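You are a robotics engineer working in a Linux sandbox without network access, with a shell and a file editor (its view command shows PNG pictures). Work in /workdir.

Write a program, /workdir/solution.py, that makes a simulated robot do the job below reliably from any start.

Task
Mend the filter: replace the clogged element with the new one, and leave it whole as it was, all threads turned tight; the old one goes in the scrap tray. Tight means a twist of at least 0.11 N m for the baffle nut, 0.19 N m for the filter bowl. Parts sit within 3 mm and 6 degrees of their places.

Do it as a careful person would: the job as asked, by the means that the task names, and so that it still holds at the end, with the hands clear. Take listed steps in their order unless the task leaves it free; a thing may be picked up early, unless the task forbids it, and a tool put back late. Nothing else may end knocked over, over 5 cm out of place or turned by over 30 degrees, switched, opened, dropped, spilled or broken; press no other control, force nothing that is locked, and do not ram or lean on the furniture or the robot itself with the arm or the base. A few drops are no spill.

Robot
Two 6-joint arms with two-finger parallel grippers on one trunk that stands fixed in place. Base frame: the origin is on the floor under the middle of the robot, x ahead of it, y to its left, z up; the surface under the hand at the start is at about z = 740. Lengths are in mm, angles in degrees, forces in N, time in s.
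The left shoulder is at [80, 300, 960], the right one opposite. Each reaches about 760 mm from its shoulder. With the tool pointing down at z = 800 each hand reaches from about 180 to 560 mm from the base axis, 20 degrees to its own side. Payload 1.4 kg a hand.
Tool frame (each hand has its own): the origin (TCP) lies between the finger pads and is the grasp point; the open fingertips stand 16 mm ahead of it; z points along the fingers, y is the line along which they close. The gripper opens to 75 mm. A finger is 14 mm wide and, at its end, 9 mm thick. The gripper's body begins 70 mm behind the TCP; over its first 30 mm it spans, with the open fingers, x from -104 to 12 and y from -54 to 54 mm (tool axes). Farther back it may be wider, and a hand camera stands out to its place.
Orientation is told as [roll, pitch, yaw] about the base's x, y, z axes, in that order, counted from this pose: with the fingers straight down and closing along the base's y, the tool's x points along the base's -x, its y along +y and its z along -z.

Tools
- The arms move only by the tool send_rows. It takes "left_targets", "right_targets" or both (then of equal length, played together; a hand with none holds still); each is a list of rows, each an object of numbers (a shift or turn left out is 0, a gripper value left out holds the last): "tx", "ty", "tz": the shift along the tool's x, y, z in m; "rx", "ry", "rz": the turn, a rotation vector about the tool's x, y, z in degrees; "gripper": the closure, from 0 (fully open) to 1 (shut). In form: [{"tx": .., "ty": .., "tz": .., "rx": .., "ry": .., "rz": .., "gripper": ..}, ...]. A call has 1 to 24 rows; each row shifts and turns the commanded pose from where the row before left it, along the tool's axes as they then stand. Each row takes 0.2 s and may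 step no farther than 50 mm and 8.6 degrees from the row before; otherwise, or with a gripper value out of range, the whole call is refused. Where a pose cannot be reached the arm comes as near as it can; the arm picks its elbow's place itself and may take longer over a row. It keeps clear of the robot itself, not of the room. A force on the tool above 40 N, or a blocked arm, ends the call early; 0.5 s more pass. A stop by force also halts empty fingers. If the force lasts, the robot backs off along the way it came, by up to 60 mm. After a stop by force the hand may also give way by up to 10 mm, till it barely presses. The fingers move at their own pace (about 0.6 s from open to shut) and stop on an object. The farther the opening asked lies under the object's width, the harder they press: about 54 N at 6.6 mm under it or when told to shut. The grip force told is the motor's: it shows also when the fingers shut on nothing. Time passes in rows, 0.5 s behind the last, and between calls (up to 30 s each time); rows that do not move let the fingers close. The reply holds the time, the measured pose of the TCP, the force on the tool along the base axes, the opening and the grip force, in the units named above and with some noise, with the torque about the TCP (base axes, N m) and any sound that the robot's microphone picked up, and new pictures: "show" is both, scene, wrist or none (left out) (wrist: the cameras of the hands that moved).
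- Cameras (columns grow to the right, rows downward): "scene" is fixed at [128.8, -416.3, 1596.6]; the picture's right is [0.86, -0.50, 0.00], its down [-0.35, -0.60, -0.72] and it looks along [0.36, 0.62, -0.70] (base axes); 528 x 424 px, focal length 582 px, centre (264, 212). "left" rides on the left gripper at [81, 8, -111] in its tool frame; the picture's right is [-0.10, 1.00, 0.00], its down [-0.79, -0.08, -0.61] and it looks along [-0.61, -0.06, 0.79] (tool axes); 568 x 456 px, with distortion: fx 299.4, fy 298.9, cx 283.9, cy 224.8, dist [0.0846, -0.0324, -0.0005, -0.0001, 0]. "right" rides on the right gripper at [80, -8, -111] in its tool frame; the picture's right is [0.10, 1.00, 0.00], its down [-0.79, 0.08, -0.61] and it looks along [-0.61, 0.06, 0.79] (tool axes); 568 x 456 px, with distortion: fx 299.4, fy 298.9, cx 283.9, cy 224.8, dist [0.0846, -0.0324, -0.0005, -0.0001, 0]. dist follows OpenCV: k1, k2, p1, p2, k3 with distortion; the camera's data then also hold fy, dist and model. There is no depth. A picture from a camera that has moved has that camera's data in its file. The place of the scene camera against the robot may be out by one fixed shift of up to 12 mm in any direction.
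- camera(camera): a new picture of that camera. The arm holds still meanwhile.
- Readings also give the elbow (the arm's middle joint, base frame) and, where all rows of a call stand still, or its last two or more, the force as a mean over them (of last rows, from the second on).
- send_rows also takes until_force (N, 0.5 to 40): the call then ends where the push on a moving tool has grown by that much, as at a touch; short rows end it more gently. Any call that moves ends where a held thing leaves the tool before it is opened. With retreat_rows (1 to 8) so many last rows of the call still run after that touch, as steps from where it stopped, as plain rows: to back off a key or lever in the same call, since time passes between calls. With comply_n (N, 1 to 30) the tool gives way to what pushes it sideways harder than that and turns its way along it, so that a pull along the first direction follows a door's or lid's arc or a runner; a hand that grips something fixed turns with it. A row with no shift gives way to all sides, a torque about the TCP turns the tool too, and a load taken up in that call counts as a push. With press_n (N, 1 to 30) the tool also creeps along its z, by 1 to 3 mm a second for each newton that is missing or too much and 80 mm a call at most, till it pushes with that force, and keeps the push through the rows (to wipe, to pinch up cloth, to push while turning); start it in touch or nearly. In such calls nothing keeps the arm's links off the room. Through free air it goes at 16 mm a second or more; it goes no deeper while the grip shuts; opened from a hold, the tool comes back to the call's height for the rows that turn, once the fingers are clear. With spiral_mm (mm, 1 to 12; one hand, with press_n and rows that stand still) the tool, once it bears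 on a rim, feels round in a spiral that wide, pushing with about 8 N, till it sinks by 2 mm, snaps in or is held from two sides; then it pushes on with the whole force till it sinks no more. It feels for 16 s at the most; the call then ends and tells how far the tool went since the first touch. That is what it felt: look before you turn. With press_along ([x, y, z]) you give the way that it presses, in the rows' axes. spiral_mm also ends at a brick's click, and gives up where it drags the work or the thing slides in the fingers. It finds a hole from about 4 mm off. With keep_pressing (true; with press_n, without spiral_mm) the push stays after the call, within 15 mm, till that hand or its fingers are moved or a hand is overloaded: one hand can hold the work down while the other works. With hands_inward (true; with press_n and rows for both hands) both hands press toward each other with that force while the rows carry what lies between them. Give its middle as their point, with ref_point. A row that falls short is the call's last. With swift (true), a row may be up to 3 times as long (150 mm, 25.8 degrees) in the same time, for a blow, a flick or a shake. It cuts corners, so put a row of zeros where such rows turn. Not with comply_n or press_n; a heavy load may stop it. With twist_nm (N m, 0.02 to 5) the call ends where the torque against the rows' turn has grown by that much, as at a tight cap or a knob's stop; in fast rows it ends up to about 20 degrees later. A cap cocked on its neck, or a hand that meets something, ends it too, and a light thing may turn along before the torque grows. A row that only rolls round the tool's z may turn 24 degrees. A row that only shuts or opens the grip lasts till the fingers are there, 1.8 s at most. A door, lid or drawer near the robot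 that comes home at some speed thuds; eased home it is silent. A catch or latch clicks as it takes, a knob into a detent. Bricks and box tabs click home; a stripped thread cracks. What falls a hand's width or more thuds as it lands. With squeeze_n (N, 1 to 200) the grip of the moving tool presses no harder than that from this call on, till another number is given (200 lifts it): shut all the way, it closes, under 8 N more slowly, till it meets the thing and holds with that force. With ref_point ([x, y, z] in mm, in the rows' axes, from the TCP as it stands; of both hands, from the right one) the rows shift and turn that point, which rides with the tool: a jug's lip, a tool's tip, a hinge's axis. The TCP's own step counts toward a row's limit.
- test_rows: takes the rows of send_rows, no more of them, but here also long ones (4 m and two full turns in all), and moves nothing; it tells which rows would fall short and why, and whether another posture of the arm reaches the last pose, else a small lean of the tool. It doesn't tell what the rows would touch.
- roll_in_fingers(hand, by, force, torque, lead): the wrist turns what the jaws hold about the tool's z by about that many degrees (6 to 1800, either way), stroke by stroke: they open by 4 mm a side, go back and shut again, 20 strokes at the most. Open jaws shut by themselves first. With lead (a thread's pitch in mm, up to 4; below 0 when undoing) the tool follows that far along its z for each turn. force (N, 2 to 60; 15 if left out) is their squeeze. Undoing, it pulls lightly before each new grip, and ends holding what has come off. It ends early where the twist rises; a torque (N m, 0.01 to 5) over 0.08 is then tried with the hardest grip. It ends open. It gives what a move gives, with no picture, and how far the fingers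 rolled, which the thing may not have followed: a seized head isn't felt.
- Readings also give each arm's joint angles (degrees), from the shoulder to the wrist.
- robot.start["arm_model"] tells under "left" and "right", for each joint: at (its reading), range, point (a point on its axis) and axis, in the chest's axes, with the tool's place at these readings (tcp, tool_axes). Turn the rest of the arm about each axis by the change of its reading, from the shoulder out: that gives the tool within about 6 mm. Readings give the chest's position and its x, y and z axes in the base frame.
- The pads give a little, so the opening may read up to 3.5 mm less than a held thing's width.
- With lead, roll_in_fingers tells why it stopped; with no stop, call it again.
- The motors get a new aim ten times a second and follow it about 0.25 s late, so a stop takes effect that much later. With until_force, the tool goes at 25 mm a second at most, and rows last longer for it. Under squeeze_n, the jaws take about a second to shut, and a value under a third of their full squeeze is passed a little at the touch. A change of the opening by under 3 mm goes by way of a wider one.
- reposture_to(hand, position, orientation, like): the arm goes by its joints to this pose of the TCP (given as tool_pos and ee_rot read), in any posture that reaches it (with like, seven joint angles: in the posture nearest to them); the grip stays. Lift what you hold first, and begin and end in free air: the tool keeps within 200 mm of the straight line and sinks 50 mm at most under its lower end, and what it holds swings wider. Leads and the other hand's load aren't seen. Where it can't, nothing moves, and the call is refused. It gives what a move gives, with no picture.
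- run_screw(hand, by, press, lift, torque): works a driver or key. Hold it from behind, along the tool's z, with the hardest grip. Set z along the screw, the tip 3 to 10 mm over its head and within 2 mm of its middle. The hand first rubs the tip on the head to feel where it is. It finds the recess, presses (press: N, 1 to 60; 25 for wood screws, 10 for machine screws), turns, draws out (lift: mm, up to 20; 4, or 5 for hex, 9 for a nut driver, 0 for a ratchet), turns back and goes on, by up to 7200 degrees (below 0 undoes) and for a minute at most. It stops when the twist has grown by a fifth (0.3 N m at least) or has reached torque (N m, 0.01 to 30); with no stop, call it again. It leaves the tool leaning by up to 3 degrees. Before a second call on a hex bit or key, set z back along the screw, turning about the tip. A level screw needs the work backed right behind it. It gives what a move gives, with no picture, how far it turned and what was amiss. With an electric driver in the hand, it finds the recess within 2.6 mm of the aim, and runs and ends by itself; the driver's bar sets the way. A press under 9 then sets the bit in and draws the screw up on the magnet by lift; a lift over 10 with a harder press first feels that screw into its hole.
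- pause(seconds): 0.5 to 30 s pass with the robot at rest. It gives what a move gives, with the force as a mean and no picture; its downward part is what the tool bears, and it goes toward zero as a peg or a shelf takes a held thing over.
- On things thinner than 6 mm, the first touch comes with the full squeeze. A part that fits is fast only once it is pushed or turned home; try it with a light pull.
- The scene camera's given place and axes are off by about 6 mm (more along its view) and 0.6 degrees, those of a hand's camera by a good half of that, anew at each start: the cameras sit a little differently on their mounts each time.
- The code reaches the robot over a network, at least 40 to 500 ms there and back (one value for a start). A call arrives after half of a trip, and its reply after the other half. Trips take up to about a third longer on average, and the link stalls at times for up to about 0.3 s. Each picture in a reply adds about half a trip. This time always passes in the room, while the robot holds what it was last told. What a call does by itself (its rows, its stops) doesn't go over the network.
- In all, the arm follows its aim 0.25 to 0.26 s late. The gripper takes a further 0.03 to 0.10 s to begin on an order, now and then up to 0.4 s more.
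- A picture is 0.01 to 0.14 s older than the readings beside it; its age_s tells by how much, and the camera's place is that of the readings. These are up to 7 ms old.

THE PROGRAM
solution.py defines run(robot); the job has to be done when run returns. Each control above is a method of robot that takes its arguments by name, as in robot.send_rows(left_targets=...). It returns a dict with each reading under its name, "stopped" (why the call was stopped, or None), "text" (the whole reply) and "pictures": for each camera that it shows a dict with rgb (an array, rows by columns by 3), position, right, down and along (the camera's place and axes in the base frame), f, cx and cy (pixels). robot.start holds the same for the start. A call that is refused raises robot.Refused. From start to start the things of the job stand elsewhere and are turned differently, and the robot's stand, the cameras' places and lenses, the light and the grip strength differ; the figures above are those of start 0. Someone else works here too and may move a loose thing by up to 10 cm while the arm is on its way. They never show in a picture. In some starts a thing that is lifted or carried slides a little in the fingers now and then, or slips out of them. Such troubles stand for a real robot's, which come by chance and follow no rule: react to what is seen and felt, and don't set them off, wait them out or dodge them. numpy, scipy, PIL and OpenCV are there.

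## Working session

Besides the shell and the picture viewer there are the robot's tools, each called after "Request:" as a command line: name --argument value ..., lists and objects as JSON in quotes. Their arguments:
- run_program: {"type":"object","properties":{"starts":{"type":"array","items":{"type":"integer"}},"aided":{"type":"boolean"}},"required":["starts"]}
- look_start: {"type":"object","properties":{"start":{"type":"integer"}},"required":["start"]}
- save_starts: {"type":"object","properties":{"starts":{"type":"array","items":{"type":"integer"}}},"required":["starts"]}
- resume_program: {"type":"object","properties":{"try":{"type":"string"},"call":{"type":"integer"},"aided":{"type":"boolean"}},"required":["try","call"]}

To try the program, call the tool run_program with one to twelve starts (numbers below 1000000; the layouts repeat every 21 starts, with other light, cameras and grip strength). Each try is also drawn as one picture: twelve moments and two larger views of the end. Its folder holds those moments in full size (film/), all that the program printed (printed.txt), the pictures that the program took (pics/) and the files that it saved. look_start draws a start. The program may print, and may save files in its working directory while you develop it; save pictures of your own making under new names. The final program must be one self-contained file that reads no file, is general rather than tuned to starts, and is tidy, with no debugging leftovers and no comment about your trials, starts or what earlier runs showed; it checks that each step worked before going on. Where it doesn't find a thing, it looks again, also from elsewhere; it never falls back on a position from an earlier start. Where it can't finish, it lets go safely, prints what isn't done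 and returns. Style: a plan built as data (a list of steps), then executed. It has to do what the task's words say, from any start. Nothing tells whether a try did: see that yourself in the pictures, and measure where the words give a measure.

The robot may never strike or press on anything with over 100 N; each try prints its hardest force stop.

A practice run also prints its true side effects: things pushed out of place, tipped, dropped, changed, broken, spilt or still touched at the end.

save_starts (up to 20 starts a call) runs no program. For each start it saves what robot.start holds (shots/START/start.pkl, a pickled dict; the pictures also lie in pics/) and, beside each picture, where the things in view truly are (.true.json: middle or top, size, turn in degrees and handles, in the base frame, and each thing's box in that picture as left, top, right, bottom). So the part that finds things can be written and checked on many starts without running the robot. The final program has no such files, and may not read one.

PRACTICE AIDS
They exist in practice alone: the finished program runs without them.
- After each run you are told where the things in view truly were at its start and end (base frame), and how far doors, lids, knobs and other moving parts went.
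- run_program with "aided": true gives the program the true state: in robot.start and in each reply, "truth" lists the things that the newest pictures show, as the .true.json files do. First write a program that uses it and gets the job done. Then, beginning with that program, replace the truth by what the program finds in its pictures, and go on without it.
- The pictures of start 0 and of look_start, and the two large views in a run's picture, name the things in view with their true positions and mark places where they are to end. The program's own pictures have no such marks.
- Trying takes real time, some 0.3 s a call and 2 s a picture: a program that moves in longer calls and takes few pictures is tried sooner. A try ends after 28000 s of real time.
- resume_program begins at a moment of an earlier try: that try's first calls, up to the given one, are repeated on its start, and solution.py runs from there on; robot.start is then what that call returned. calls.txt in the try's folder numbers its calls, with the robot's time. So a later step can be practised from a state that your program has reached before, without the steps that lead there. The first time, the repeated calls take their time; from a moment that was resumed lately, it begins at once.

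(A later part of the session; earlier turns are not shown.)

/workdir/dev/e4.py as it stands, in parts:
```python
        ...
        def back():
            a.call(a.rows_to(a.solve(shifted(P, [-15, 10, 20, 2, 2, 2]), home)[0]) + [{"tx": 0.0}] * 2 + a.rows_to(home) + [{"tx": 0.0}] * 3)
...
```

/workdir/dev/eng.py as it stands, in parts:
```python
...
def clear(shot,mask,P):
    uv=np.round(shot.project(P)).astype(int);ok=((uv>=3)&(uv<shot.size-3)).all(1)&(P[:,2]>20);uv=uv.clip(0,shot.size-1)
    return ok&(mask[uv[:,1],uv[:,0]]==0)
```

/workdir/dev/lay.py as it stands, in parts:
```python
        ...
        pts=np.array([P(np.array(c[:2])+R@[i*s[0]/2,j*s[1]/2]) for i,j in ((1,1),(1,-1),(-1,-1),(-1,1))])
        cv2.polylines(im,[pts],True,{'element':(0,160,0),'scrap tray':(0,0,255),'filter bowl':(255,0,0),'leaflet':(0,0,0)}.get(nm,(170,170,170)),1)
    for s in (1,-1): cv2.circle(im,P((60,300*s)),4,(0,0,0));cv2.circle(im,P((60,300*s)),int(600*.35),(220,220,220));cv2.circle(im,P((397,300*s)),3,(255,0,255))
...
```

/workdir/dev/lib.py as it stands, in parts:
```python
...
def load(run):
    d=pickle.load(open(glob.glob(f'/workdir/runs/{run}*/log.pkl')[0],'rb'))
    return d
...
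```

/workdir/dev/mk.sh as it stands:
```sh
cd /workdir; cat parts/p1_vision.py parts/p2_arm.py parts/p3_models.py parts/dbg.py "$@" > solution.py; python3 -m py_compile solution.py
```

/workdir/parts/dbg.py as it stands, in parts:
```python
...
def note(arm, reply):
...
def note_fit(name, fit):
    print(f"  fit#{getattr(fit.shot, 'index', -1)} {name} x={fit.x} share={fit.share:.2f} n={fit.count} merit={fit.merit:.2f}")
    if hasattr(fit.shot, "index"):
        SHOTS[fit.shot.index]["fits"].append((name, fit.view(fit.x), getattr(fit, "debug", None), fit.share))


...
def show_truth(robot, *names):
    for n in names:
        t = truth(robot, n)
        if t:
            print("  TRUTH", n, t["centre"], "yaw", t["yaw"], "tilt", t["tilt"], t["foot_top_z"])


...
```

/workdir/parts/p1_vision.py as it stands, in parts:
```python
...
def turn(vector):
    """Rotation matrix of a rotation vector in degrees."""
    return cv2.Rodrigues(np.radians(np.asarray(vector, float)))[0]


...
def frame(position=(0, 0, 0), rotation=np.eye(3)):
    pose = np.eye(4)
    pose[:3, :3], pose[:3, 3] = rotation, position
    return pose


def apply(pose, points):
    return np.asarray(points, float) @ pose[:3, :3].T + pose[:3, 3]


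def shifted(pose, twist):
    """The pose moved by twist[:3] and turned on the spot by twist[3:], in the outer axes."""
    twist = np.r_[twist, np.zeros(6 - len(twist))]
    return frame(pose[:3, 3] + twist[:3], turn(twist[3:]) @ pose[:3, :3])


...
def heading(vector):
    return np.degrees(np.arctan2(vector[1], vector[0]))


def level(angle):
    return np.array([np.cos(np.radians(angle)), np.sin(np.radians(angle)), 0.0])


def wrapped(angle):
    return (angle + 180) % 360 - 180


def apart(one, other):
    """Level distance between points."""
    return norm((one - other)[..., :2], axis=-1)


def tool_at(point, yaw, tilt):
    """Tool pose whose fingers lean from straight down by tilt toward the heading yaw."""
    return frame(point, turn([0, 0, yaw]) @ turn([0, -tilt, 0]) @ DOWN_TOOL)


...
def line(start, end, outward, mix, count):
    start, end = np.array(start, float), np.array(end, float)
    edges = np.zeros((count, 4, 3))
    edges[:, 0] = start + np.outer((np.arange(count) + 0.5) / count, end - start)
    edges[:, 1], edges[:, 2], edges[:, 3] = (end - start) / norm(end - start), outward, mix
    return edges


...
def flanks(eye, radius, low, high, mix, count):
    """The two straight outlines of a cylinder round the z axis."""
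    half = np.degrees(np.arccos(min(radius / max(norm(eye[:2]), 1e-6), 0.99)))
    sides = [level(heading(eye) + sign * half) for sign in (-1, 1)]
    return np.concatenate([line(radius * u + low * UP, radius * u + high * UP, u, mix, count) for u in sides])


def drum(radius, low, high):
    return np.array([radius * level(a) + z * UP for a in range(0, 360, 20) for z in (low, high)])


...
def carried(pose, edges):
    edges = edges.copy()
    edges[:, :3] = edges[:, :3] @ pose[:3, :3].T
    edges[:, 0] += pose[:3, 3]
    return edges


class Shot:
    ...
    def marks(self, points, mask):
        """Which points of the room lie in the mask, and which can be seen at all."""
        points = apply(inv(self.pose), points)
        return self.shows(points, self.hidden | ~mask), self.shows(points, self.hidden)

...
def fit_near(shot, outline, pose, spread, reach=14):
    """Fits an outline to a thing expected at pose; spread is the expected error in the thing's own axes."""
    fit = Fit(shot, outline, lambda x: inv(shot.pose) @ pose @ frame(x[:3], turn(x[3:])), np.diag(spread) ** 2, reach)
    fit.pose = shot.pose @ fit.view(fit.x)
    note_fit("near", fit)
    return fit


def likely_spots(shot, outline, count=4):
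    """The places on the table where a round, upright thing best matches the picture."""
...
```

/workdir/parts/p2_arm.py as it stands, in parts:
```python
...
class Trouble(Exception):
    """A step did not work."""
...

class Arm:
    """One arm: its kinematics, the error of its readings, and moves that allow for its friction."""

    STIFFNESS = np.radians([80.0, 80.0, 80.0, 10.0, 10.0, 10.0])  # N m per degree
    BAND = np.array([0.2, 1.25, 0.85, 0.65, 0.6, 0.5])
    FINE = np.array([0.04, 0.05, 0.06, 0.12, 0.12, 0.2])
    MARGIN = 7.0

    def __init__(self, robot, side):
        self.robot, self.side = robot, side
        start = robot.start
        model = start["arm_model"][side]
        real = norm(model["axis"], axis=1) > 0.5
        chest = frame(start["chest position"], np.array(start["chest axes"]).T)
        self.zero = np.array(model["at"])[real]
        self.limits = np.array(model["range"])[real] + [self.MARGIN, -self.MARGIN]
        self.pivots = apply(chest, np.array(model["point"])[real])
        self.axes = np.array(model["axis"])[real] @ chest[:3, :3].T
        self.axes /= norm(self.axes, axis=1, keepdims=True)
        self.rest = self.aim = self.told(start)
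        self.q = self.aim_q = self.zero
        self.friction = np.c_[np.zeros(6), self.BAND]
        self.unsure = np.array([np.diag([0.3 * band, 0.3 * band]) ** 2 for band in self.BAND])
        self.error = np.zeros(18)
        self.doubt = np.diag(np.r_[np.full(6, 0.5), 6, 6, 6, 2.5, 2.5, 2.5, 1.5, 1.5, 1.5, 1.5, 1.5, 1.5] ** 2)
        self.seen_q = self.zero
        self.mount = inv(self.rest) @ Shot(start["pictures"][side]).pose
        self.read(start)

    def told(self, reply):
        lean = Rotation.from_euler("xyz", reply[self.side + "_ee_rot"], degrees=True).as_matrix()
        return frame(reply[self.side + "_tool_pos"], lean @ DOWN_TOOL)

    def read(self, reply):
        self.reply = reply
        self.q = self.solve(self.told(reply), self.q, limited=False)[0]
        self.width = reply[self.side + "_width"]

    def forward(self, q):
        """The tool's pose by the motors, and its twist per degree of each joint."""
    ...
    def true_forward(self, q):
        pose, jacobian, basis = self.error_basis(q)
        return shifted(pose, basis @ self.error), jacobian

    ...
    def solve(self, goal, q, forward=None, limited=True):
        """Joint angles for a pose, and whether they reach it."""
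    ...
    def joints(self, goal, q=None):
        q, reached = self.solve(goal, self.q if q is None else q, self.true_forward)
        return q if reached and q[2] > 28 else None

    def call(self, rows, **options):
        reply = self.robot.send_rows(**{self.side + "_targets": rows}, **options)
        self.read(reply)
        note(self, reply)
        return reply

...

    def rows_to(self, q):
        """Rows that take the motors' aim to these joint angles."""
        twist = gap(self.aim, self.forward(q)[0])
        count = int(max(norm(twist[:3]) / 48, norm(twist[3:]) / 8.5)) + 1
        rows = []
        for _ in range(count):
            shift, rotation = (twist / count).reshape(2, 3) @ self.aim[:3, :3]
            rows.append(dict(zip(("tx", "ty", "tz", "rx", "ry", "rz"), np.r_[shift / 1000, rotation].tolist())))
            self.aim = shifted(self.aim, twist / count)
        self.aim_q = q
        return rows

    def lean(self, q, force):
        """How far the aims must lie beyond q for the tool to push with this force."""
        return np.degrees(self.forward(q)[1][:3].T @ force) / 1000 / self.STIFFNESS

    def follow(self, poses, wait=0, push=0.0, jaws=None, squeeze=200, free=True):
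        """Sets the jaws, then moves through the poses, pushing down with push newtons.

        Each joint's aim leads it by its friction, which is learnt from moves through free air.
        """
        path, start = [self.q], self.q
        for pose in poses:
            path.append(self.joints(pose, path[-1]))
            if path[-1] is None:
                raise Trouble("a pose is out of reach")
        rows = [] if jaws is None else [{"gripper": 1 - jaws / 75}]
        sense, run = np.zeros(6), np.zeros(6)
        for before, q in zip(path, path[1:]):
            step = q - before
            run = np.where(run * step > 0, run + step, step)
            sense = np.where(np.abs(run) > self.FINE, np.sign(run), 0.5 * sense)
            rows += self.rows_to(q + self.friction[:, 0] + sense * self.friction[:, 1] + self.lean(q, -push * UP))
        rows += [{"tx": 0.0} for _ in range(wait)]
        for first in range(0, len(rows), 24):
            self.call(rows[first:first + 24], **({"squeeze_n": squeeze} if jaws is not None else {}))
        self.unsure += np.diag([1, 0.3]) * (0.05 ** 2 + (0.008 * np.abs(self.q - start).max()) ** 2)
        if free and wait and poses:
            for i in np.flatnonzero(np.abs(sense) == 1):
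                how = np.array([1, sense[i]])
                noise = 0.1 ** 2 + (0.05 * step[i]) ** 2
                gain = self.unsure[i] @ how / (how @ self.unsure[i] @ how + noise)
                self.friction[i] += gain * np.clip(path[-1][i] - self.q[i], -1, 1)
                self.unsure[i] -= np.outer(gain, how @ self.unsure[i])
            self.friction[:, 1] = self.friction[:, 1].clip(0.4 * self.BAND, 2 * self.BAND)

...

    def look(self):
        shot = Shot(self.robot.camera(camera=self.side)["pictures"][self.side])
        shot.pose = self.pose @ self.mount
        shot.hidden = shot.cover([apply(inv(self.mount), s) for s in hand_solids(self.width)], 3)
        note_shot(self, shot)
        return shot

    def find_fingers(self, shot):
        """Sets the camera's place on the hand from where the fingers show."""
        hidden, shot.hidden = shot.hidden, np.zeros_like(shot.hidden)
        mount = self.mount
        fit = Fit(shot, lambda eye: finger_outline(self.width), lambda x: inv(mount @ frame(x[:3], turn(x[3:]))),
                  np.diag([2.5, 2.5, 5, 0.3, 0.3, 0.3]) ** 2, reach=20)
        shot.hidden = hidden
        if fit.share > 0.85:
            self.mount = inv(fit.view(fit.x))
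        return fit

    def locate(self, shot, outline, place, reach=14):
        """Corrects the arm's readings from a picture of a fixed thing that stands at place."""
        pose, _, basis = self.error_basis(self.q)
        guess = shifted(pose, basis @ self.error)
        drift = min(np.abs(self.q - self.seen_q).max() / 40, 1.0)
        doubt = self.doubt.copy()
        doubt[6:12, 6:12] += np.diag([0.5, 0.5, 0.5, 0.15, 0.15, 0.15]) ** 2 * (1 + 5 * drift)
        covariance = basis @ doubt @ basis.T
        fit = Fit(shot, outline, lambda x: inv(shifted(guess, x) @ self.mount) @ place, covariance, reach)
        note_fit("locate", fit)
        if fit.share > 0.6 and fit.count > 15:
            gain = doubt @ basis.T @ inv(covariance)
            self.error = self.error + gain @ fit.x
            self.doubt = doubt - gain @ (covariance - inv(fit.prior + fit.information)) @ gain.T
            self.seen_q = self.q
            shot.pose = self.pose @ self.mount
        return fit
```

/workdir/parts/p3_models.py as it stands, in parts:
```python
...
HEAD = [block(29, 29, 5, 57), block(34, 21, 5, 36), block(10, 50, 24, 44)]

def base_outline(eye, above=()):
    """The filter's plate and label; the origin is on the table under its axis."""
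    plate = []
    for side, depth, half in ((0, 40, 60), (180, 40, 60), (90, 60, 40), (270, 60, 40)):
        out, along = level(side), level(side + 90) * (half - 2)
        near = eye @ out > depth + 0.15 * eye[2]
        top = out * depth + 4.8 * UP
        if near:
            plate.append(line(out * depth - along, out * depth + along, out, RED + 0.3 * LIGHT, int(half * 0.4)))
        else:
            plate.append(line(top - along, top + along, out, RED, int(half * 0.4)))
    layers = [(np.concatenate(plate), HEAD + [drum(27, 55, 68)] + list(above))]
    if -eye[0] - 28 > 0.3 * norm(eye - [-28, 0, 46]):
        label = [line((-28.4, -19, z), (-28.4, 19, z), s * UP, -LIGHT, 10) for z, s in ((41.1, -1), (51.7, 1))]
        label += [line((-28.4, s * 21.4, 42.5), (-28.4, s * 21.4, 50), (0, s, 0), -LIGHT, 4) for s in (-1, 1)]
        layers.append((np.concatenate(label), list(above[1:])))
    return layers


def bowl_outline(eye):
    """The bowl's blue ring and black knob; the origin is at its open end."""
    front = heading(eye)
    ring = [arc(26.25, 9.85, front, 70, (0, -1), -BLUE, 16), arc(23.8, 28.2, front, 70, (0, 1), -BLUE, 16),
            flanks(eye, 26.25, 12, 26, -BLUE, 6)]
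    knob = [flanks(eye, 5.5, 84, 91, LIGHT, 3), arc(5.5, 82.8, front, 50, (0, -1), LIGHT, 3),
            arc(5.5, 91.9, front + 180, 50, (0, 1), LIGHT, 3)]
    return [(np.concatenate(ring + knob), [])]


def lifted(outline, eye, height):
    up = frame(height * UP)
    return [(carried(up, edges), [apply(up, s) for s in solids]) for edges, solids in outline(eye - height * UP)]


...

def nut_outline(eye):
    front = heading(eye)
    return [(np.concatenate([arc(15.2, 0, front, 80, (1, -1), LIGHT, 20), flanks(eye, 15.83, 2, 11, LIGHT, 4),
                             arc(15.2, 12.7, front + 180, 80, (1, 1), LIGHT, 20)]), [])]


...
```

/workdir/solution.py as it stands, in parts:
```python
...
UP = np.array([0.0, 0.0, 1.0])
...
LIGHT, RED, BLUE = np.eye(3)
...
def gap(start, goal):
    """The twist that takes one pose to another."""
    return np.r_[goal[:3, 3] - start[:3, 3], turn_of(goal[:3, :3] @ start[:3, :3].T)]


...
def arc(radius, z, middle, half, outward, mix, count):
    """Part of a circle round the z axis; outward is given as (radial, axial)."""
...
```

```bash
cd /workdir && python3 - <<'E'
p=open('parts/p2_arm.py').read()
p=p.replace('''        self.friction = np.c_[np.zeros(6), self.BAND]
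        self.unsure = np.array([np.diag([0.3 * band, 0.3 * band]) ** 2 for band in self.BAND])
''','''        self.load, self.grip = None, np.eye(4)
''')
p=p.replace('''    MARGIN = 7.0
''','''    MARGIN = 7.0
    TRIMMERS = [1, 3, 4]
''')
a=p.index('    def call(self');b=p.index('    def rows_to')
p=p[:a]+'''    def reaches(self, poses):
        q = self.zero
        for pose in poses:
            q = self.joints(pose, q)
            if q is None:
                return False
        return True

    def radial(self, point):
        return heading(point - self.pivots[0])

    @property
    def twist(self):
        """The torque about the upright that acts on the tool."""
        return self.reply[self.side + "_ft_torque"][2]

    def call(self, rows, wait=0, **options):
        rows = rows + [{"tx": 0.0} for _ in range(wait)]
        for first in range(0, len(rows), 24):
            self.read(self.robot.send_rows(**{self.side + "_targets": rows[first:first + 24]}, **options))
            note(self, self.reply)
            if self.reply["stopped"]:
                raise Trouble(f"the {self.side} arm stopped: {self.reply['stopped']}")
            if self.load and self.width < self.load.width - 7:
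                raise Trouble(f"the {self.load.name} slipped out of the fingers")

    def sync(self):
        """Makes the motors' aim known, by setting it to where the tool is."""
        self.aim, self.aim_q = self.told(self.reply), self.q
        self.read(self.robot.reposture_to(hand=self.side, position=self.reply[self.side + "_tool_pos"],
                                          orientation=self.reply[self.side + "_ee_rot"],
                                          like=self.reply[self.side + "_joint angles"]))
        note(self, self.reply)

'''+p[b:]
a=p.index('    def follow');b=p.index('    def look')
p=p[:a]+'''    def follow(self, poses, wait=2, push=0.0, jaws=None, squeeze=200):
        """Sets the jaws, then moves through the poses, pushing down with push newtons.

        Each joint's aim leads it by its friction.
        """
        path = [self.q]
        for pose in poses:
            path.append(self.joints(pose, path[-1]))
            if path[-1] is None:
                raise Trouble(f"a pose is out of the {self.side} arm's reach")
        rows = [] if jaws is None else [{"gripper": 1 - jaws / 75}]
        sense, run = np.zeros(6), np.zeros(6)
        for before, q in zip(path, path[1:]):
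            step = q - before
            run = np.where(run * step > 0, run + step, step)
            sense = np.where(np.abs(run) > self.FINE, np.sign(run), 0.5 * sense)
            rows += self.rows_to(q + sense * self.BAND + self.lean(q, -push * UP))
        self.call(rows, wait, **({} if jaws is None else {"squeeze_n": squeeze}))

    def move(self, *goals, speed=25.0, **options):
        """Moves along straight lines from goal to goal; speed is the length of a row."""
        poses = [self.pose]
        for goal in goals:
            start, twist = poses[-1], gap(poses[-1], goal)
            count = int(max(norm(twist[:3]) / speed, norm(twist[3:]) / 7.3)) + 1
            poses += [shifted(start, twist * (i + 1) / count) for i in range(count)]
        self.follow(poses[1:], **options)

    def trim(self, point, goal, within=0.35, tries=5):
        """Brings a point of the tool to the goal by three joints, while friction holds the others."""
        breakaway = {sense: 0.85 * sense * self.BAND for sense in (-1, 1)}
        for _ in range(tries):
            pose, jacobian = self.true_forward(self.q)
            here = apply(pose, point)
            if norm((goal - here) * [1, 1, 0.4]) < within:
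                break
            lead = self.aim_q - self.q
            for sense in (-1, 1):
                breakaway[sense] = np.where(sense * lead > 0.5 * self.BAND, lead, breakaway[sense])
            motion = jacobian[:3] + np.cross(np.radians(jacobian[3:].T), here - pose[:3, 3]).T
            step = np.zeros(6)
            step[self.TRIMMERS] = np.linalg.solve(motion[:, self.TRIMMERS], goal - here)
            lead = np.where(step > 0, breakaway[1], breakaway[-1]) * (np.abs(step) > 0.5 * self.FINE)
            self.call(self.rows_to(self.q + step + lead), wait=1)

    def sink(self, depth):
        """Lowers the tool by the shoulder alone; what stops it early is pressed on softly."""
        step = depth / -self.forward(self.q)[1][2, 1]
        self.call(self.rows_to(self.q + np.eye(6)[1] * (self.BAND[1] + step / 2))
                  + self.rows_to(self.q + np.eye(6)[1] * (self.BAND[1] + step)), wait=2)

    def relax(self):
        self.call(self.rows_to(self.q))

    def jaws(self, width, squeeze=200):
        self.follow([], wait=1, jaws=width, squeeze=squeeze)

'''+p[b:]
p=p.replace('''class Arm:''','''def hand_balls(width):
    """Balls (x, y, z, radius) round the fingers, the body, the camera and its line of sight."""
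    half = width / 2
    fingers = [(x, s * (half + y), z, r) for x, y, z, r in ((0, 2, 10, 7), (-6, 3, -4, 12), (-12, 6, -25, 18),
                                                            (-22, 10, -48, 24)) for s in (-1, 1)]
    body = [(x, y, -80, 28) for x in (-80, -46, -14) for y in (-30, 30)] + [(-44, 0, -130, 50), (-44, 0, -190, 50)]
    camera = [(81, 0, -120, 35), (30, 0, -125, 30), (60, 0, -83, 12), (40, 0, -55, 12), (20, 0, -27, 12)]
    return np.array(fingers + body + camera, float)


class Arm:''')
open('parts/p2_arm.py','w').write(p)

p=open('parts/p3_models.py').read()
a=p.index('def base_outline');b=p.index('def bowl_outline')
p=p[:a]+'''def filter_outline(eye, cover=()):
    """The filter's plate, label and socket, less what solids cover; the origin is on the table under its axis."""
    plate = []
    for side, depth, half in ((0, 40, 60), (180, 40, 60), (90, 60, 40), (270, 60, 40)):
        out, along = level(side), level(side + 90) * (half - 2)
        if eye @ out > depth + 0.15 * eye[2]:
            plate.append(line(out * depth - along, out * depth + along, out, RED + 0.3 * LIGHT, int(half * 0.4)))
        else:
            top = out * depth + 4.8 * UP
            plate.append(line(top - along, top + along, out, RED, int(half * 0.4)))
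    layers = [(np.concatenate(plate), HEAD + [drum(27, 55, 68), drum(17, 60, 112), *cover]),
              (arc(23.2, 67.4, heading(eye), 115, (1, 0), LIGHT, 30), [drum(13, 64, 96), *cover])]
    if -eye[0] - 28 > 0.3 * norm(eye - [-28, 0, 46]):
        label = [line((-28.4, -19, z), (-28.4, 19, z), s * UP, -LIGHT, 10) for z, s in ((41.1, -1), (51.7, 1))]
        label += [line((-28.4, s * 21.4, 42.5), (-28.4, s * 21.4, 50), (0, s, 0), -LIGHT, 4) for s in (-1, 1)]
        layers.append((np.concatenate(label), []))
    return layers


'''+p[b:]
a=p.index('def lifted');b=p.index('def nut_outline')
p=p[:a]+'''def seated_bowl_outline(eye):
    return [(carried(frame(BOWL.seat * UP), edges), []) for edges, _ in bowl_outline(eye - BOWL.seat * UP)]


def whole_outline(eye):
    return filter_outline(eye, [drum(27, 55, 142)]) + seated_bowl_outline(eye)


'''+p[b:]
p+='''

def clogged_outline(eye):
    """The brown element: its top face against its own darker wall and bore."""
    front = heading(eye)
    return [(np.concatenate([arc(12.5, 32, front, 80, (1, 0), -LIGHT, 12), arc(8, 32, front, 180, (1, 0), LIGHT, 20),
                             flanks(eye, 12.5, 4, 28, -WARM, 6)]), [])]


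@dataclass(frozen=True)
class Thread:
    entry: float  # height of the part's foot where the thread begins
    pitch: float
    torque: float  # what it is tightened to, well above what the task asks


@dataclass(frozen=True)
class Part:
    name: str
    outline: Callable
    radius: float
    height: float
    width: float  # between the fingers
    hold: float  # height of the grasp point over the foot
    squeeze: float
    seat: float  # height of the foot when it sits on the filter
    stages: tuple  # heights of the foot at which it is centred on its way down onto the filter
    thread: Thread = None

    @property
    def opening(self):
        return min(self.width + 29, 75)


BOWL = Part("bowl", bowl_outline, 26.3, 92, 46.3, 49, 28, 58, (116, 84, 70), Thread(64, 2, 0.45))
NUT = Part("baffle nut", nut_outline, 15.9, 12.7, 31, 16.5, 25, 95.7, (112, 105.5), Thread(101.7, 1, 0.3))
CLOGGED = Part("clogged element", clogged_outline, 12.5, 32, 25, 26, 14, 63.7, ())
ELEMENT = Part("new element", element_outline, 12.5, 32, 25, 26, 14, 63.7, (110, 80, 70))
'''
open('parts/p3_models.py','w').write(p)
E
cat > parts/p4_bench.py <<'E'


# ------------------------------------------------------------------ the bench

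def disc(centre, radius):
    """Points that cover a level disc."""
    return np.array([centre + r * level(a) for r in np.linspace(3, radius, 5) for a in range(0, 360, 20)])


def shows_only(shot, surface, points):
    """Whether the picture shows nothing but this surface at the points."""
    marked, seen = shot.marks(points, shot.surfaces()[surface])
    return seen.mean() > 0.3 and marked.sum() > 0.9 * seen.sum()


def spot_filter(shot):
    """The whole filter's pose, if the picture shows it."""
    for spot in likely_spots(shot, seated_bowl_outline, 2):
        bowl = fit_near(shot, seated_bowl_outline, frame(spot), [8, 8, 1, 1, 1, 0.01], 6)
        if bowl.share > 0.8 and bowl.count > 35:
            spot = np.r_[bowl.pose[:2, 3], TABLE]
            yaws = heading(spot - shot.pose[:3, 3]) + np.arange(-90, 91, 10)
            fits = [fit_near(shot, whole_outline, frame(spot, turn(yaw * UP)), [5, 5, 4, 2, 2, 6], 0) for yaw in yaws]
            best = max(fits, key=lambda fit: fit.merit)
            if best.share > 0.75 and best.count > 70:
                return frame(np.r_[best.pose[:2, 3], TABLE], turn(heading(best.pose[:3, 0]) * UP))
    return None


def standing(shot, part, spot):
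    """Where the part's foot is, if the picture shows it standing on the table near the spot."""
    fit = fit_near(shot, part.outline, frame(spot), [8, 8, 4, 2, 2, 0.01], 20)
    foot = fit.pose[:3, 3]
    front = heading(shot.pose[:3, 3] - foot)
    around = np.array([foot + (part.radius + 7) * level(front + a) for a in range(-90, 91, 10)])
    bare, seen = shot.marks(around, shot.surfaces()["table"])
    return foot if fit.share > 0.75 and fit.count > 30 and bare.sum() >= 0.5 * seen.sum() else None


def spot_part(shot, part):
    feet = (standing(shot, part, spot) for spot in likely_spots(shot, part.outline))
    return next((foot for foot in feet if foot is not None), None)


class Bench:
    """A map of the table from above: where it is bare, and what stands on it."""

    CELL = 5.0
    TRAY = np.array([140.0, 110.0, 35.0])

    def __init__(self):
        ticks = np.arange(100, 900, self.CELL), np.arange(-650, 650, self.CELL), [TABLE]
        self.cells = np.stack(np.meshgrid(*ticks, indexing="ij"), -1)[:, :, 0]
        self.bare = np.zeros(self.cells.shape[:2], bool)
        self.paper = np.zeros_like(self.bare)
        self.filter = self.tray = None
        self.fitted = [CLOGGED, NUT, BOWL]
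        self.spots = {}

    def add(self, shot):
        surfaces = shot.surfaces()
        self.bare |= shot.marks(self.cells, surfaces["table"])[0]
        self.paper |= shot.marks(self.cells, surfaces["paper"])[0]

    def spot_tray(self, shot):
        """The tray's pose, if the picture shows all of it: where both its foot and its rim look red."""
        red = shot.surfaces()["tray"]
        layers = [shot.marks(self.cells + height * UP, red)[0] for height in (0, self.TRAY[2])]
        joined = cv2.dilate((layers[0] & layers[1]).astype(np.uint8), np.ones((3, 3)), iterations=4)
        count, labels = cv2.connectedComponents(joined)
        for label in range(1, count):
            points = self.cells[layers[0] & layers[1] & (labels == label)][:, :2]
            centre, size, yaw = cv2.minAreaRect(points.astype(np.float32))
            if size[0] < size[1]:
                size, yaw = size[::-1], yaw + 90
            note_text(f"tray? {centre} {size} {yaw} {len(points)}")
            if np.abs(size + np.array([8, 8]) - self.TRAY[:2]).max() < 18 and len(points) > 200:
                return frame([*centre, TABLE], turn(yaw * UP))
        return None

    def within(self, pose, half_x, half_y):
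        return (np.abs(apply(inv(pose), self.cells)[..., :2]) < [half_x, half_y]).all(-1)

    def depth(self, mask):
        """How far each cell lies inside the mask."""
        return cv2.distanceTransform(mask.astype(np.uint8), cv2.DIST_L2, 5) * self.CELL

    def heights(self, but=None):
        """The height of what stands on each cell; the leaflet rises steeply from its edge."""
        paper = cv2.morphologyEx((self.paper & ~self.bare).astype(np.uint8), cv2.MORPH_OPEN, np.ones((3, 3)))
        paper = cv2.morphologyEx(paper, cv2.MORPH_CLOSE, np.ones((25, 25)))
        bare = cv2.morphologyEx(self.bare.astype(np.uint8), cv2.MORPH_OPEN, np.ones((5, 5)))
        heights = paper * np.minimum(4 * self.depth(bare == 0), 280)
        stack = max([104] + [part.seat + part.height for part in self.fitted])
        things = [(self.within(self.filter, 40, 60), 6), (self.within(self.filter, 36, 52), 45),
                  (self.within(self.filter, 29, 29), 68),
                  (apart(self.cells, self.filter[:3, 3]) < (27 if BOWL in self.fitted else 17), stack)]
        things += [(apart(self.cells, spot) < part.radius + 2, part.height)
                   for part, spot in self.spots.items() if part is not but]
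        if self.tray is not None:
            things.append((self.within(self.tray, *self.TRAY[:2] / 2 + 3), self.TRAY[2]))
        for mask, height in things:
            heights = np.maximum(heights, mask * height)
        return heights

    def clearance(self, heights, poses, width):
        """The least gap between the hand at these poses and what stands on the table."""
        near = (heights > 0) & (apart(self.cells, poses[-1][:3, 3]) < 260)
        balls = hand_balls(width)
        centres = np.concatenate([apply(pose, balls[:, :3]) for pose in poses])[:, None]
        above = np.maximum(centres[..., 2] - TABLE - heights[near], 0)
        gaps = np.hypot(apart(centres, self.cells[near]), above).min(1, initial=1e3)
        return (gaps - np.tile(balls[:, 3], len(poses))).min()

    def free_spots(self, part):
        """Bare places near the filter to set a part down, the roomiest first."""
        room = self.depth(self.bare & (self.heights(part) == 0)) - part.radius
        away = apart(self.cells, self.filter[:3, 3])
        others = [apart(self.cells, spot) for other, spot in self.spots.items() if other is not part]
        merit = np.minimum(room, 55) + 0.5 * np.min(others + [0 * room + 120], 0) - 0.15 * away
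        merit[(room < 20) | (away < 100) | (away > 260)] = -np.inf
        while merit.max() > -np.inf:
            spot = self.cells[np.unravel_index(merit.argmax(), merit.shape)]
            merit[apart(self.cells, spot) < 25] = -np.inf
            yield spot
E
cat > parts/p5_job.py <<'E'


# ------------------------------------------------------------------ the job

TILT = 30.0  # lean of the fingers; it keeps the hand's body over the filter
SWING = 65.0  # half of a turning stroke
TRAVEL = 180.0  # height over the table at which the tool clears everything but the leaflet
SURVEY = [(450, 100), (450, -70), (450, 270), (450, -240), (330, 0), (560, 150), (560, -150), (330, 180), (330, -180)]


def hover(pose, lift):
    """The pose drawn back and up, so that the camera still sees its place."""
    return shifted(pose, lift * (UP - 0.5 * level(heading(-pose[:3, 0]))))


def orbit(pose, centre, by, rise=0.0):
    """Poses that turn the tool about the upright through centre."""
    count = int(abs(by) / 7.3) + 1
    return [frame(centre + share * rise * UP, turn(share * by * UP)) @ frame(-centre) @ pose
            for share in np.arange(1, count + 1) / count]


def holding_at(grip, foot, yaw):
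    """The tool's pose at which the held part stands upright with its foot there."""
    rotation = tool_at(foot, yaw, np.degrees(np.arctan2(-grip[0, 2], -grip[2, 2])))[:3, :3]
    return frame(foot - rotation @ grip[:3, 3], rotation)


class Job:
    """The actions of the plan. Each one skips what is done already, so that a step can be tried again."""

    def __init__(self, robot):
        self.robot = robot
        self.arms = [Arm(robot, side) for side in ("left", "right")]
        self.worker = self.arms[0]
        self.active = None
        self.bench = Bench()
        self.scrapped = False

    @property
    def axis(self):
        return self.bench.filter[:3, 3]

    def holder(self, part):
        return next((arm for arm in self.arms if arm.load is part), None)

    # ---- moving about

    def rest(self, arm):
        side = np.sign(arm.pivots[0, 1])
        self.travel(arm, tool_at([290, side * 320, TABLE + 240], 0, 15))

    def use(self, arm):
        """Gives the bench to one arm at a time."""
        if self.active not in (None, arm):
            self.rest(self.active)
        self.active = arm

    def travel(self, arm, goal, **options):
        """Goes up, across and down to the goal."""
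        ends = arm.pose, goal
        lifts = [max(TABLE + TRAVEL - pose[2, 3], 0) for pose in ends]
        arm.move(shifted(ends[0], min(lifts[0], 60) * UP), shifted(hover(ends[0], max(lifts[0] - 60, 0)), min(lifts[0], 60) * UP),
                 hover(goal, lifts[1]), goal, speed=30, **options)

    # ---- looking

    def locate(self, arm, reach=14):
        """Takes a picture and corrects the arm's readings by where it shows the filter."""
        shot, place = arm.look(), self.bench.filter
        cover = [drum(27, 55, 156)] if BOWL in self.bench.fitted else []
        if arm.load:
            cover.append(apply(inv(place) @ arm.pose @ arm.grip, drum(arm.load.radius + 1, 0, arm.load.height)))
        for wide in (reach, 44):
            if arm.locate(shot, lambda eye: filter_outline(eye, cover), place, wide):
                return shot
        raise Trouble("the filter isn't where it was")

    def peer(self, point):
        """A picture of the table round the point from high above, or None where no arm gets there."""
        for arm in sorted(self.arms, key=lambda arm: apart(arm.pivots[0], point) - 120 * (arm is self.active)):
            yaw = arm.radial(point)
            pose = tool_at(np.r_[point[:2], TABLE + 250] - 100 * level(yaw), yaw, 15)
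            if arm.reaches([pose]):
                self.use(arm)
                self.travel(arm, pose)
                shot = arm.look()
                if self.bench.filter is not None:
                    arm.locate(shot, whole_outline if BOWL in self.bench.fitted else filter_outline,
                               self.bench.filter, 36)
                    self.bench.add(shot)
                return shot
        return None

    def hunt(self, name, spot_it, hint=None):
        """Looks round the bench, nearest to the hint first, till spot_it finds the thing in a picture."""
        points = [np.array([x, y, TABLE]) for x, y in SURVEY]
        if hint is not None:
            points = [hint] + sorted(points, key=lambda point: apart(point, hint))
        for point in points:
            shot = self.peer(point)
            found = None if shot is None else spot_it(shot)
            if found is not None:
                return found
        raise Trouble(f"the {name} can't be found")

    def on_filter(self, shot, part, height):
        """The part's pose in the filter's frame, if the picture shows it there near that height."""
        front = turn(heading(self.axis - shot.pose[:3, 3]) * UP)
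        fit = fit_near(shot, part.outline, frame(self.axis + height * UP, front), [1.5, 1.5, 4, 1.5, 1.5, 0.01])
        return frame(-self.axis) @ fit.pose if fit.share > 0.6 else None

    def check_grip(self, arm, shot):
        """Finds how the part lies in the fingers."""
        fit = fit_near(shot, arm.load.outline, arm.pose @ arm.grip, [4, 1, 4, 1, 4, 0.01], 20)
        if fit.share > 0.6:
            arm.grip = inv(arm.pose) @ fit.pose
        return fit.share > 0.6

    # ---- the survey

    def get_ready(self):
        for arm in self.arms:
            arm.sync()
            arm.move(shifted(arm.pose, [-30, 0, 70]))
            self.rest(arm)
            if not any(arm.find_fingers(arm.look()) for _ in range(3)):
                print(f"The {arm.side} camera doesn't show the fingers clearly.")

    def find_filter(self):
        if self.bench.filter is None:
            self.bench.filter = self.hunt("filter", spot_filter)

    def map_bench(self):
        """Maps the table round the filter, and finds the tray and the new element."""
        bench = self.bench
        for offset in ((-40, 150, 0), (-70, 0, 0), (-40, -150, 0)):
            shot = self.peer(apply(bench.filter, offset))
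            if shot is not None:
                tray, element = bench.spot_tray(shot), spot_part(shot, ELEMENT)
                bench.tray = bench.tray if tray is None else tray
                if element is not None:
                    bench.spots[ELEMENT] = element
        if bench.tray is None:
            bench.tray = self.hunt("scrap tray", bench.spot_tray)
        if ELEMENT not in bench.spots:
            bench.spots[ELEMENT] = self.hunt(ELEMENT.name, lambda shot: spot_part(shot, ELEMENT))

    def choose_worker(self):
        """Of the arms that can turn the threads, the one nearer to the tray does the work."""
        able = [arm for arm in self.arms if all(
            arm.reaches(orbit(self.grasp_on_filter(arm, part, part.seat, SWING), self.axis, -2 * SWING))
            for part in (BOWL, NUT))]
        if not able:
            raise Trouble("no arm reaches round the filter")
        self.worker = min(able, key=lambda arm: apart(arm.pivots[0], self.bench.tray[:3, 3]))

    # ---- taking and setting down

    def grasp_on_filter(self, arm, part, height, swing=0.0):
        return tool_at(self.axis + (height + part.hold) * UP, arm.radial(self.axis) + swing, TILT)

    def close_on(self, arm, part, foot):
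        arm.jaws(0, part.squeeze)
        if abs(arm.width - part.width) > 5:
            raise Trouble(f"the fingers missed the {part.name}")
        self.take_up(arm, part, foot)

    def take_up(self, arm, part, foot):
        arm.load, arm.grip = part, inv(arm.pose) @ frame(foot, turn(heading(-arm.pose[:3, 0]) * UP))

    def let_go(self, arm, width):
        arm.load = None
        arm.jaws(width)

    def best_pose(self, part, options):
        """Of (cost, arm, pose), the arm and pose that leave the most room round the hand and can be reached."""
        heights = self.bench.heights(part)
        rated = []
        for cost, arm, pose in options:
            poses = [hover(pose, lift) for lift in (110, 45, 0)]
            room = self.bench.clearance(heights, poses, part.opening)
            if room > 2:
                rated.append((cost - min(room, 25), arm, poses))
        for merit, arm, poses in sorted(rated, key=lambda option: option[0]):
            if arm.reaches([hover(poses[-1], TRAVEL - part.hold)] + poses + [shifted(poses[-1], 60 * UP)]):
                note_text(f"best_pose {arm.side} merit {merit:.1f} at {poses[-1][:3, 3]} yaw {heading(-poses[-1][:3, 0]):.0f} tilt {np.degrees(np.arccos(-poses[-1][2, 2])):.0f}")
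                return arm, poses[-1]
        return None

    def fetch(self, part):
        """Picks the part up from the table, with an arm that can bring it to the filter."""
        bench = self.bench
        if self.holder(part) or part in bench.fitted:
            return
        spot = bench.spots[part] = self.hunt(part.name, lambda shot: spot_part(shot, part), bench.spots.get(part))
        options = [(0.05 * abs(swing) + 0.5 * abs(tilt - TILT) + 4 * (arm is not self.worker), arm,
                    tool_at(spot + part.hold * UP, arm.radial(spot) + swing, tilt))
                   for arm in ([self.worker] if part.thread else self.arms) for tilt in (TILT, 20, 38)
                   if arm.reaches([tool_at(self.axis + (z + part.hold) * UP, arm.radial(self.axis), tilt)
                                   for z in (130, part.seat)])
                   for swing in range(-75, 76, 15)]
        choice = self.best_pose(part, options)
        if choice is None:
            raise Trouble(f"no hand can get at the {part.name}")
        arm, grasp = choice
        self.use(arm)
        self.travel(arm, hover(grasp, 120), jaws=part.opening)
        arm.sync()
        for lift in (part.height - part.hold + 30, 0, None):
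            foot = standing(arm.look(), part, spot)
            if foot is None:
                raise Trouble(f"the {part.name} has been moved")
            grasp, spot = shifted(grasp, foot - spot), foot
            if lift is None:
                arm.trim(np.zeros(3), grasp[:3, 3], within=1.0)
            else:
                arm.move(hover(grasp, lift + 2), speed=12)
        self.close_on(arm, part, spot)
        del bench.spots[part]
        arm.move(shifted(arm.pose, 25 * UP), speed=10)
        self.check_grip(arm, arm.look())

    def set_down(self, arm, spot, yaw, surface):
        """Stands the held part on the spot, if that is still free, and draws back."""
        part = arm.load
        self.travel(arm, hover(holding_at(arm.grip, spot, yaw), 130))
        for lift in (60, 8):
            shot = arm.look()
            self.check_grip(arm, shot)
            if lift > 50 and not shows_only(shot, surface, disc(spot, part.radius + 8)):
                return False
            arm.move(hover(holding_at(arm.grip, spot, yaw), lift), speed=15)
        arm.move(holding_at(arm.grip, spot - 4 * UP, yaw), speed=4)
        arm.relax()
        self.let_go(arm, part.opening)
        arm.move(hover(arm.pose, 80), speed=15)
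        return True

    def set_aside(self, part):
        bench, arm = self.bench, self.holder(part)
        if arm is None:
            return
        for spot in bench.free_spots(part):
            choice = self.best_pose(part, [(0.05 * abs(swing), arm, holding_at(arm.grip, spot, arm.radial(spot) + swing))
                                           for swing in range(-45, 46, 15)])
            if choice and self.set_down(arm, spot, heading(-choice[1][:3, 0]), "table"):
                foot = standing(arm.look(), part, spot)
                bench.spots[part] = spot if foot is None else foot
                if foot is None:
                    raise Trouble(f"the {part.name} doesn't stand where it was put")
                return
        raise Trouble(f"there is no room for the {part.name}")

    def scrap(self, part):
        """Stands the part in the tray and sees that it is there."""
        bench, arm = self.bench, self.holder(part)
        if self.scrapped:
            return
        for _ in range(3):
            spots = [apply(bench.tray, (x, y, 4)) for x in (0, -25, 25) for y in (0, -12, 12)]
            spots = [spot for spot in spots if arm.reaches(
                [hover(holding_at(arm.grip, spot, arm.radial(spot)), lift) for lift in (150, 60, 0)])]
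            if spots and self.set_down(arm, spots[0], arm.radial(spots[0]), "tray"):
                self.scrapped = not shows_only(arm.look(), "tray", disc(spots[0] + 10 * UP, 25))
                if not self.scrapped:
                    raise Trouble(f"the {part.name} isn't in the tray")
                return
            bench.tray = self.hunt("scrap tray", bench.spot_tray, bench.tray[:3, 3])
        raise Trouble("the tray is out of reach")

    # ---- work on the filter

    def reach_for(self, part):
        """Brings the open fingers round a part on the filter, and tells at what height it sits."""
        arm = self.worker
        self.use(arm)
        height = part.seat
        self.travel(arm, hover(self.grasp_on_filter(arm, part, height), 75), jaws=part.opening)
        arm.sync()
        for lift in (30, 0):
            pose = self.on_filter(self.locate(arm, 30), part, height)
            if pose is None:
                raise Trouble(f"the {part.name} doesn't show on the filter")
            height = pose[2, 3]
            arm.move(hover(self.grasp_on_filter(arm, part, height), lift), speed=12)
        self.locate(arm)
        return height

    def regrip(self, part, height, swing):
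        """Opens the fingers and swings them round the part; returns the pose for the next grip."""
        arm = self.worker
        grasp = self.grasp_on_filter(arm, part, height, swing)
        arm.load = None
        arm.move(grasp, jaws=part.opening if arm.width < part.opening - 5 else None)
        return grasp

    def is_free(self, arm):
        """Pulls lightly at the gripped part; one that is off its thread comes along."""
        before = arm.pose
        arm.follow([shifted(before, 4 * UP), shifted(before, 8 * UP)])
        note_text(f"rise {arm.pose[2, 3] - before[2, 3]:.1f}")
        if arm.pose[2, 3] - before[2, 3] > 4:
            return True
        arm.relax()
        return False

    def unscrew(self, part, height):
        arm, thread = self.worker, part.thread
        rise = thread.pitch * 2 * SWING / 360
        for stroke in range(int(1.6 * (thread.entry - part.seat) / rise)):
            grasp = self.regrip(part, height, -SWING)
            if stroke % 4 == 0:
                arm.sync()
                self.locate(arm)
                arm.trim(np.zeros(3), grasp[:3, 3], within=1.2, tries=2)
            arm.follow(orbit(grasp, self.axis, 2 * SWING, rise), wait=1, jaws=0, squeeze=part.squeeze)
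            if abs(arm.width - part.width) > 5:
                raise Trouble(f"the fingers missed the {part.name}")
            height = min(height + rise, thread.entry)
            if height > thread.entry - 1.5:
                self.take_up(arm, part, self.axis + height * UP)
                if self.is_free(arm):
                    return
        raise Trouble(f"the {part.name} doesn't come off")

    def take_off(self, part):
        """Frees a part from the filter and lifts it clear."""
        bench, arm = self.bench, self.worker
        if part not in bench.fitted:
            return
        height = self.reach_for(part)
        if part.thread:
            self.unscrew(part, height)
        else:
            arm.trim(np.zeros(3), self.grasp_on_filter(arm, part, height)[:3, 3], within=1.0)
            self.close_on(arm, part, self.axis + height * UP)
        yaw = heading(-arm.pose[:3, 0])
        arm.move(holding_at(arm.grip, self.axis + 122 * UP, yaw), speed=8, wait=0)
        bench.fitted.remove(part)
        arm.move(holding_at(arm.grip, self.axis + 130 * UP, arm.radial(self.axis)))
        self.check_grip(arm, self.locate(arm))

    def centre(self, arm, foot, within):
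        """Looks at the held part and the filter, and brings the part's foot to the given place."""
        self.check_grip(arm, self.locate(arm))
        arm.trim(arm.grip[:3, 3], foot, within)

    def put_on(self, part):
        """Lowers the held part onto the filter till it rests there, centred."""
        arm = self.holder(part)
        if part in self.bench.fitted:
            return
        radial = arm.radial(self.axis)
        yaw = radial + np.clip(wrapped(heading(self.bench.filter[:3, 0]) - radial), -25, 25)
        self.travel(arm, hover(holding_at(arm.grip, self.axis + 125 * UP, yaw), 30))
        arm.sync()
        self.check_grip(arm, self.locate(arm, 30))
        arm.move(holding_at(arm.grip, self.axis + 128 * UP, yaw), speed=12)
        if part.thread:
            yaw = radial + SWING + 8
            arm.move(holding_at(arm.grip, self.axis + 126 * UP, yaw))
        self.check_grip(arm, self.locate(arm))
        rest = part.thread.entry if part.thread else part.seat
        for height in part.stages:
            arm.move(holding_at(arm.grip, self.axis + (height + 2) * UP, yaw), speed=6)
            self.centre(arm, self.axis + height * UP, 1.0)
        for miss in ((0, 0), (0.8, 0), (-0.8, 0), (0, 0.8), (0, -0.8)):
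            above = self.axis + part.stages[-1] * UP + (0.7 + miss[0]) * level(radial) + miss[1] * level(radial + 90)
            self.centre(arm, above, 0.35)
            arm.sink(part.stages[-1] - rest + 5)
            self.check_grip(arm, self.locate(arm))
            foot = (arm.pose @ arm.grip)[:3, 3] - self.axis
            note_text(f"foot {foot}")
            note_truth(self.robot)
            if norm(foot[:2]) < (1.2 if part.thread else 2.0) and foot[2] < rest + 1.2:
                self.bench.fitted.append(part)
                return
            arm.move(holding_at(arm.grip, self.axis + (part.stages[-1] + 3) * UP, yaw), speed=4)
        raise Trouble(f"the {part.name} doesn't go into its place")

    def leave_seated(self, part):
        """Lets go of a part on the filter and sees that it sits in its place."""
        arm = self.active
        if arm.load:
            arm.relax()
        self.let_go(arm, part.opening)
        arm.move(hover(arm.pose, 12), speed=8)
        pose = self.on_filter(self.locate(arm), part, part.seat)
        note_text(f"seated {None if pose is None else pose[:3, 3]}")
        note_truth(self.robot)
        if pose is None or norm(pose[:2, 3]) > 2.5 or abs(pose[2, 3] - part.seat) > 2:
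            raise Trouble(f"the {part.name} doesn't sit in its place")

    def start_thread(self, part):
        """Turns the part under a light push till its thread has taken."""
        arm, thread = self.worker, part.thread
        for stroke in range(5):
            if stroke:
                grasp = self.regrip(part, thread.entry, SWING + 8)
                self.locate(arm)
                arm.trim(np.zeros(3), grasp[:3, 3], within=0.6)
                note_truth(self.robot)
                self.close_on(arm, part, self.axis + thread.entry * UP)
            start = holding_at(arm.grip, self.axis + thread.entry * UP, heading(-arm.pose[:3, 0]))
            arm.follow(orbit(start, self.axis, -2 * (SWING + 8)), push=2.5)
            self.check_grip(arm, self.locate(arm))
            note_text(f"foot {(arm.pose @ arm.grip)[:3, 3] - self.axis}")
            note_truth(self.robot)
            if not self.is_free(arm):
                return
            self.centre(arm, self.axis + part.stages[-1] * UP + 0.7 * level(arm.radial(self.axis)), 0.35)
            arm.sink(part.stages[-1] - thread.entry + 5)
            arm.relax()
        raise Trouble(f"the thread of the {part.name} doesn't take")

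    def run_down(self, part):
        """Turns the part down, with a grip so light that it slips before the thread could strip."""
        arm, thread = self.worker, part.thread
        drop = thread.pitch * 2 * SWING / 360
        height = thread.entry - drop
        for stroke in range(int((height - part.seat) / drop - 0.6)):
            grasp = self.regrip(part, height, SWING)
            if stroke % 4 == 0:
                arm.sync()
                self.locate(arm)
                arm.trim(np.zeros(3), grasp[:3, 3], within=1.2, tries=2)
            arm.follow(orbit(grasp, self.axis, -2 * SWING, -drop), jaws=0, squeeze=10)
            height -= drop
            if arm.twist > 0.15:
                return

    def tighten(self, part):
        """Turns on in short steps till the thread resists with the full torque."""
        arm = self.worker
        for _ in range(6):
            grasp = self.regrip(part, part.seat + 0.5, SWING)
            self.locate(arm)
            arm.trim(np.zeros(3), grasp[:3, 3], within=1.0, tries=2)
            arm.jaws(0, part.squeeze)
            left = 2 * SWING
            while left > 0:
                step = 18 if arm.twist < 0.1 else 8 if arm.twist < 0.2 else 4
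                poses = orbit(grasp, self.axis, -step)
                arm.follow(poses, wait=3)
                grasp, left = poses[-1], left - step
                if arm.twist > part.thread.torque:
                    return
        raise Trouble(f"the {part.name} doesn't get tight")
E
cat >> parts/dbg.py <<'E'


def note_text(text):
    print("   ", text)


def note_truth(robot):
    show_truth(robot, "baffle nut", "filter bowl", "element", "clogged element")
E
sed -i 's/CLASSES = .*/CLASSES = ("Arm", "Job", "Bench")/' parts/dbg.py
python3 - <<'E'
p=open('/workdir/parts/p2_arm.py').read()
p=p.replace('''        if fit.share > 0.85:
            self.mount = inv(fit.view(fit.x))
        return fit
''','''        note_fit("fingers", fit)
        if fit.share > 0.85:
            self.mount = inv(fit.view(fit.x))
        return fit.share > 0.85
''')
p=p.replace('''        if fit.share > 0.6 and fit.count > 15:
            gain = doubt @ basis.T @ inv(covariance)
            self.error = self.error + gain @ fit.x
            self.doubt = doubt - gain @ (covariance - inv(fit.prior + fit.information)) @ gain.T
            self.seen_q = self.q
            shot.pose = self.pose @ self.mount
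        return fit
''','''        if fit.share < 0.65 or fit.count < 22:
            return False
        gain = doubt @ basis.T @ inv(covariance)
        self.error = self.error + gain @ fit.x
        self.doubt = doubt - gain @ (covariance - inv(fit.prior + fit.information)) @ gain.T
        self.seen_q = self.q
        shot.pose = self.pose @ self.mount
        return True
''')
open('/workdir/parts/p2_arm.py','w').write(p)
E
sed -n '/^def checkpoint/,$p' parts/dbg.py | head -5
```

```text
def checkpoint(name, robot, state):
    flat = lambda o: {"__class__": type(o).__name__, **{k: flat(v) for k, v in vars(o).items() if k != "robot"}} if type(o).__name__ in CLASSES else \
        {k: flat(v) for k, v in o.items() if k != "pictures"} if isinstance(o, dict) else [flat(v) for v in o] if isinstance(o, list) else o
    pickle.dump((robot.count, flat(state)), open(f"cp_{name}.pkl", "wb"))
    print(f"CHECKPOINT {name} call {robot.count}")
```

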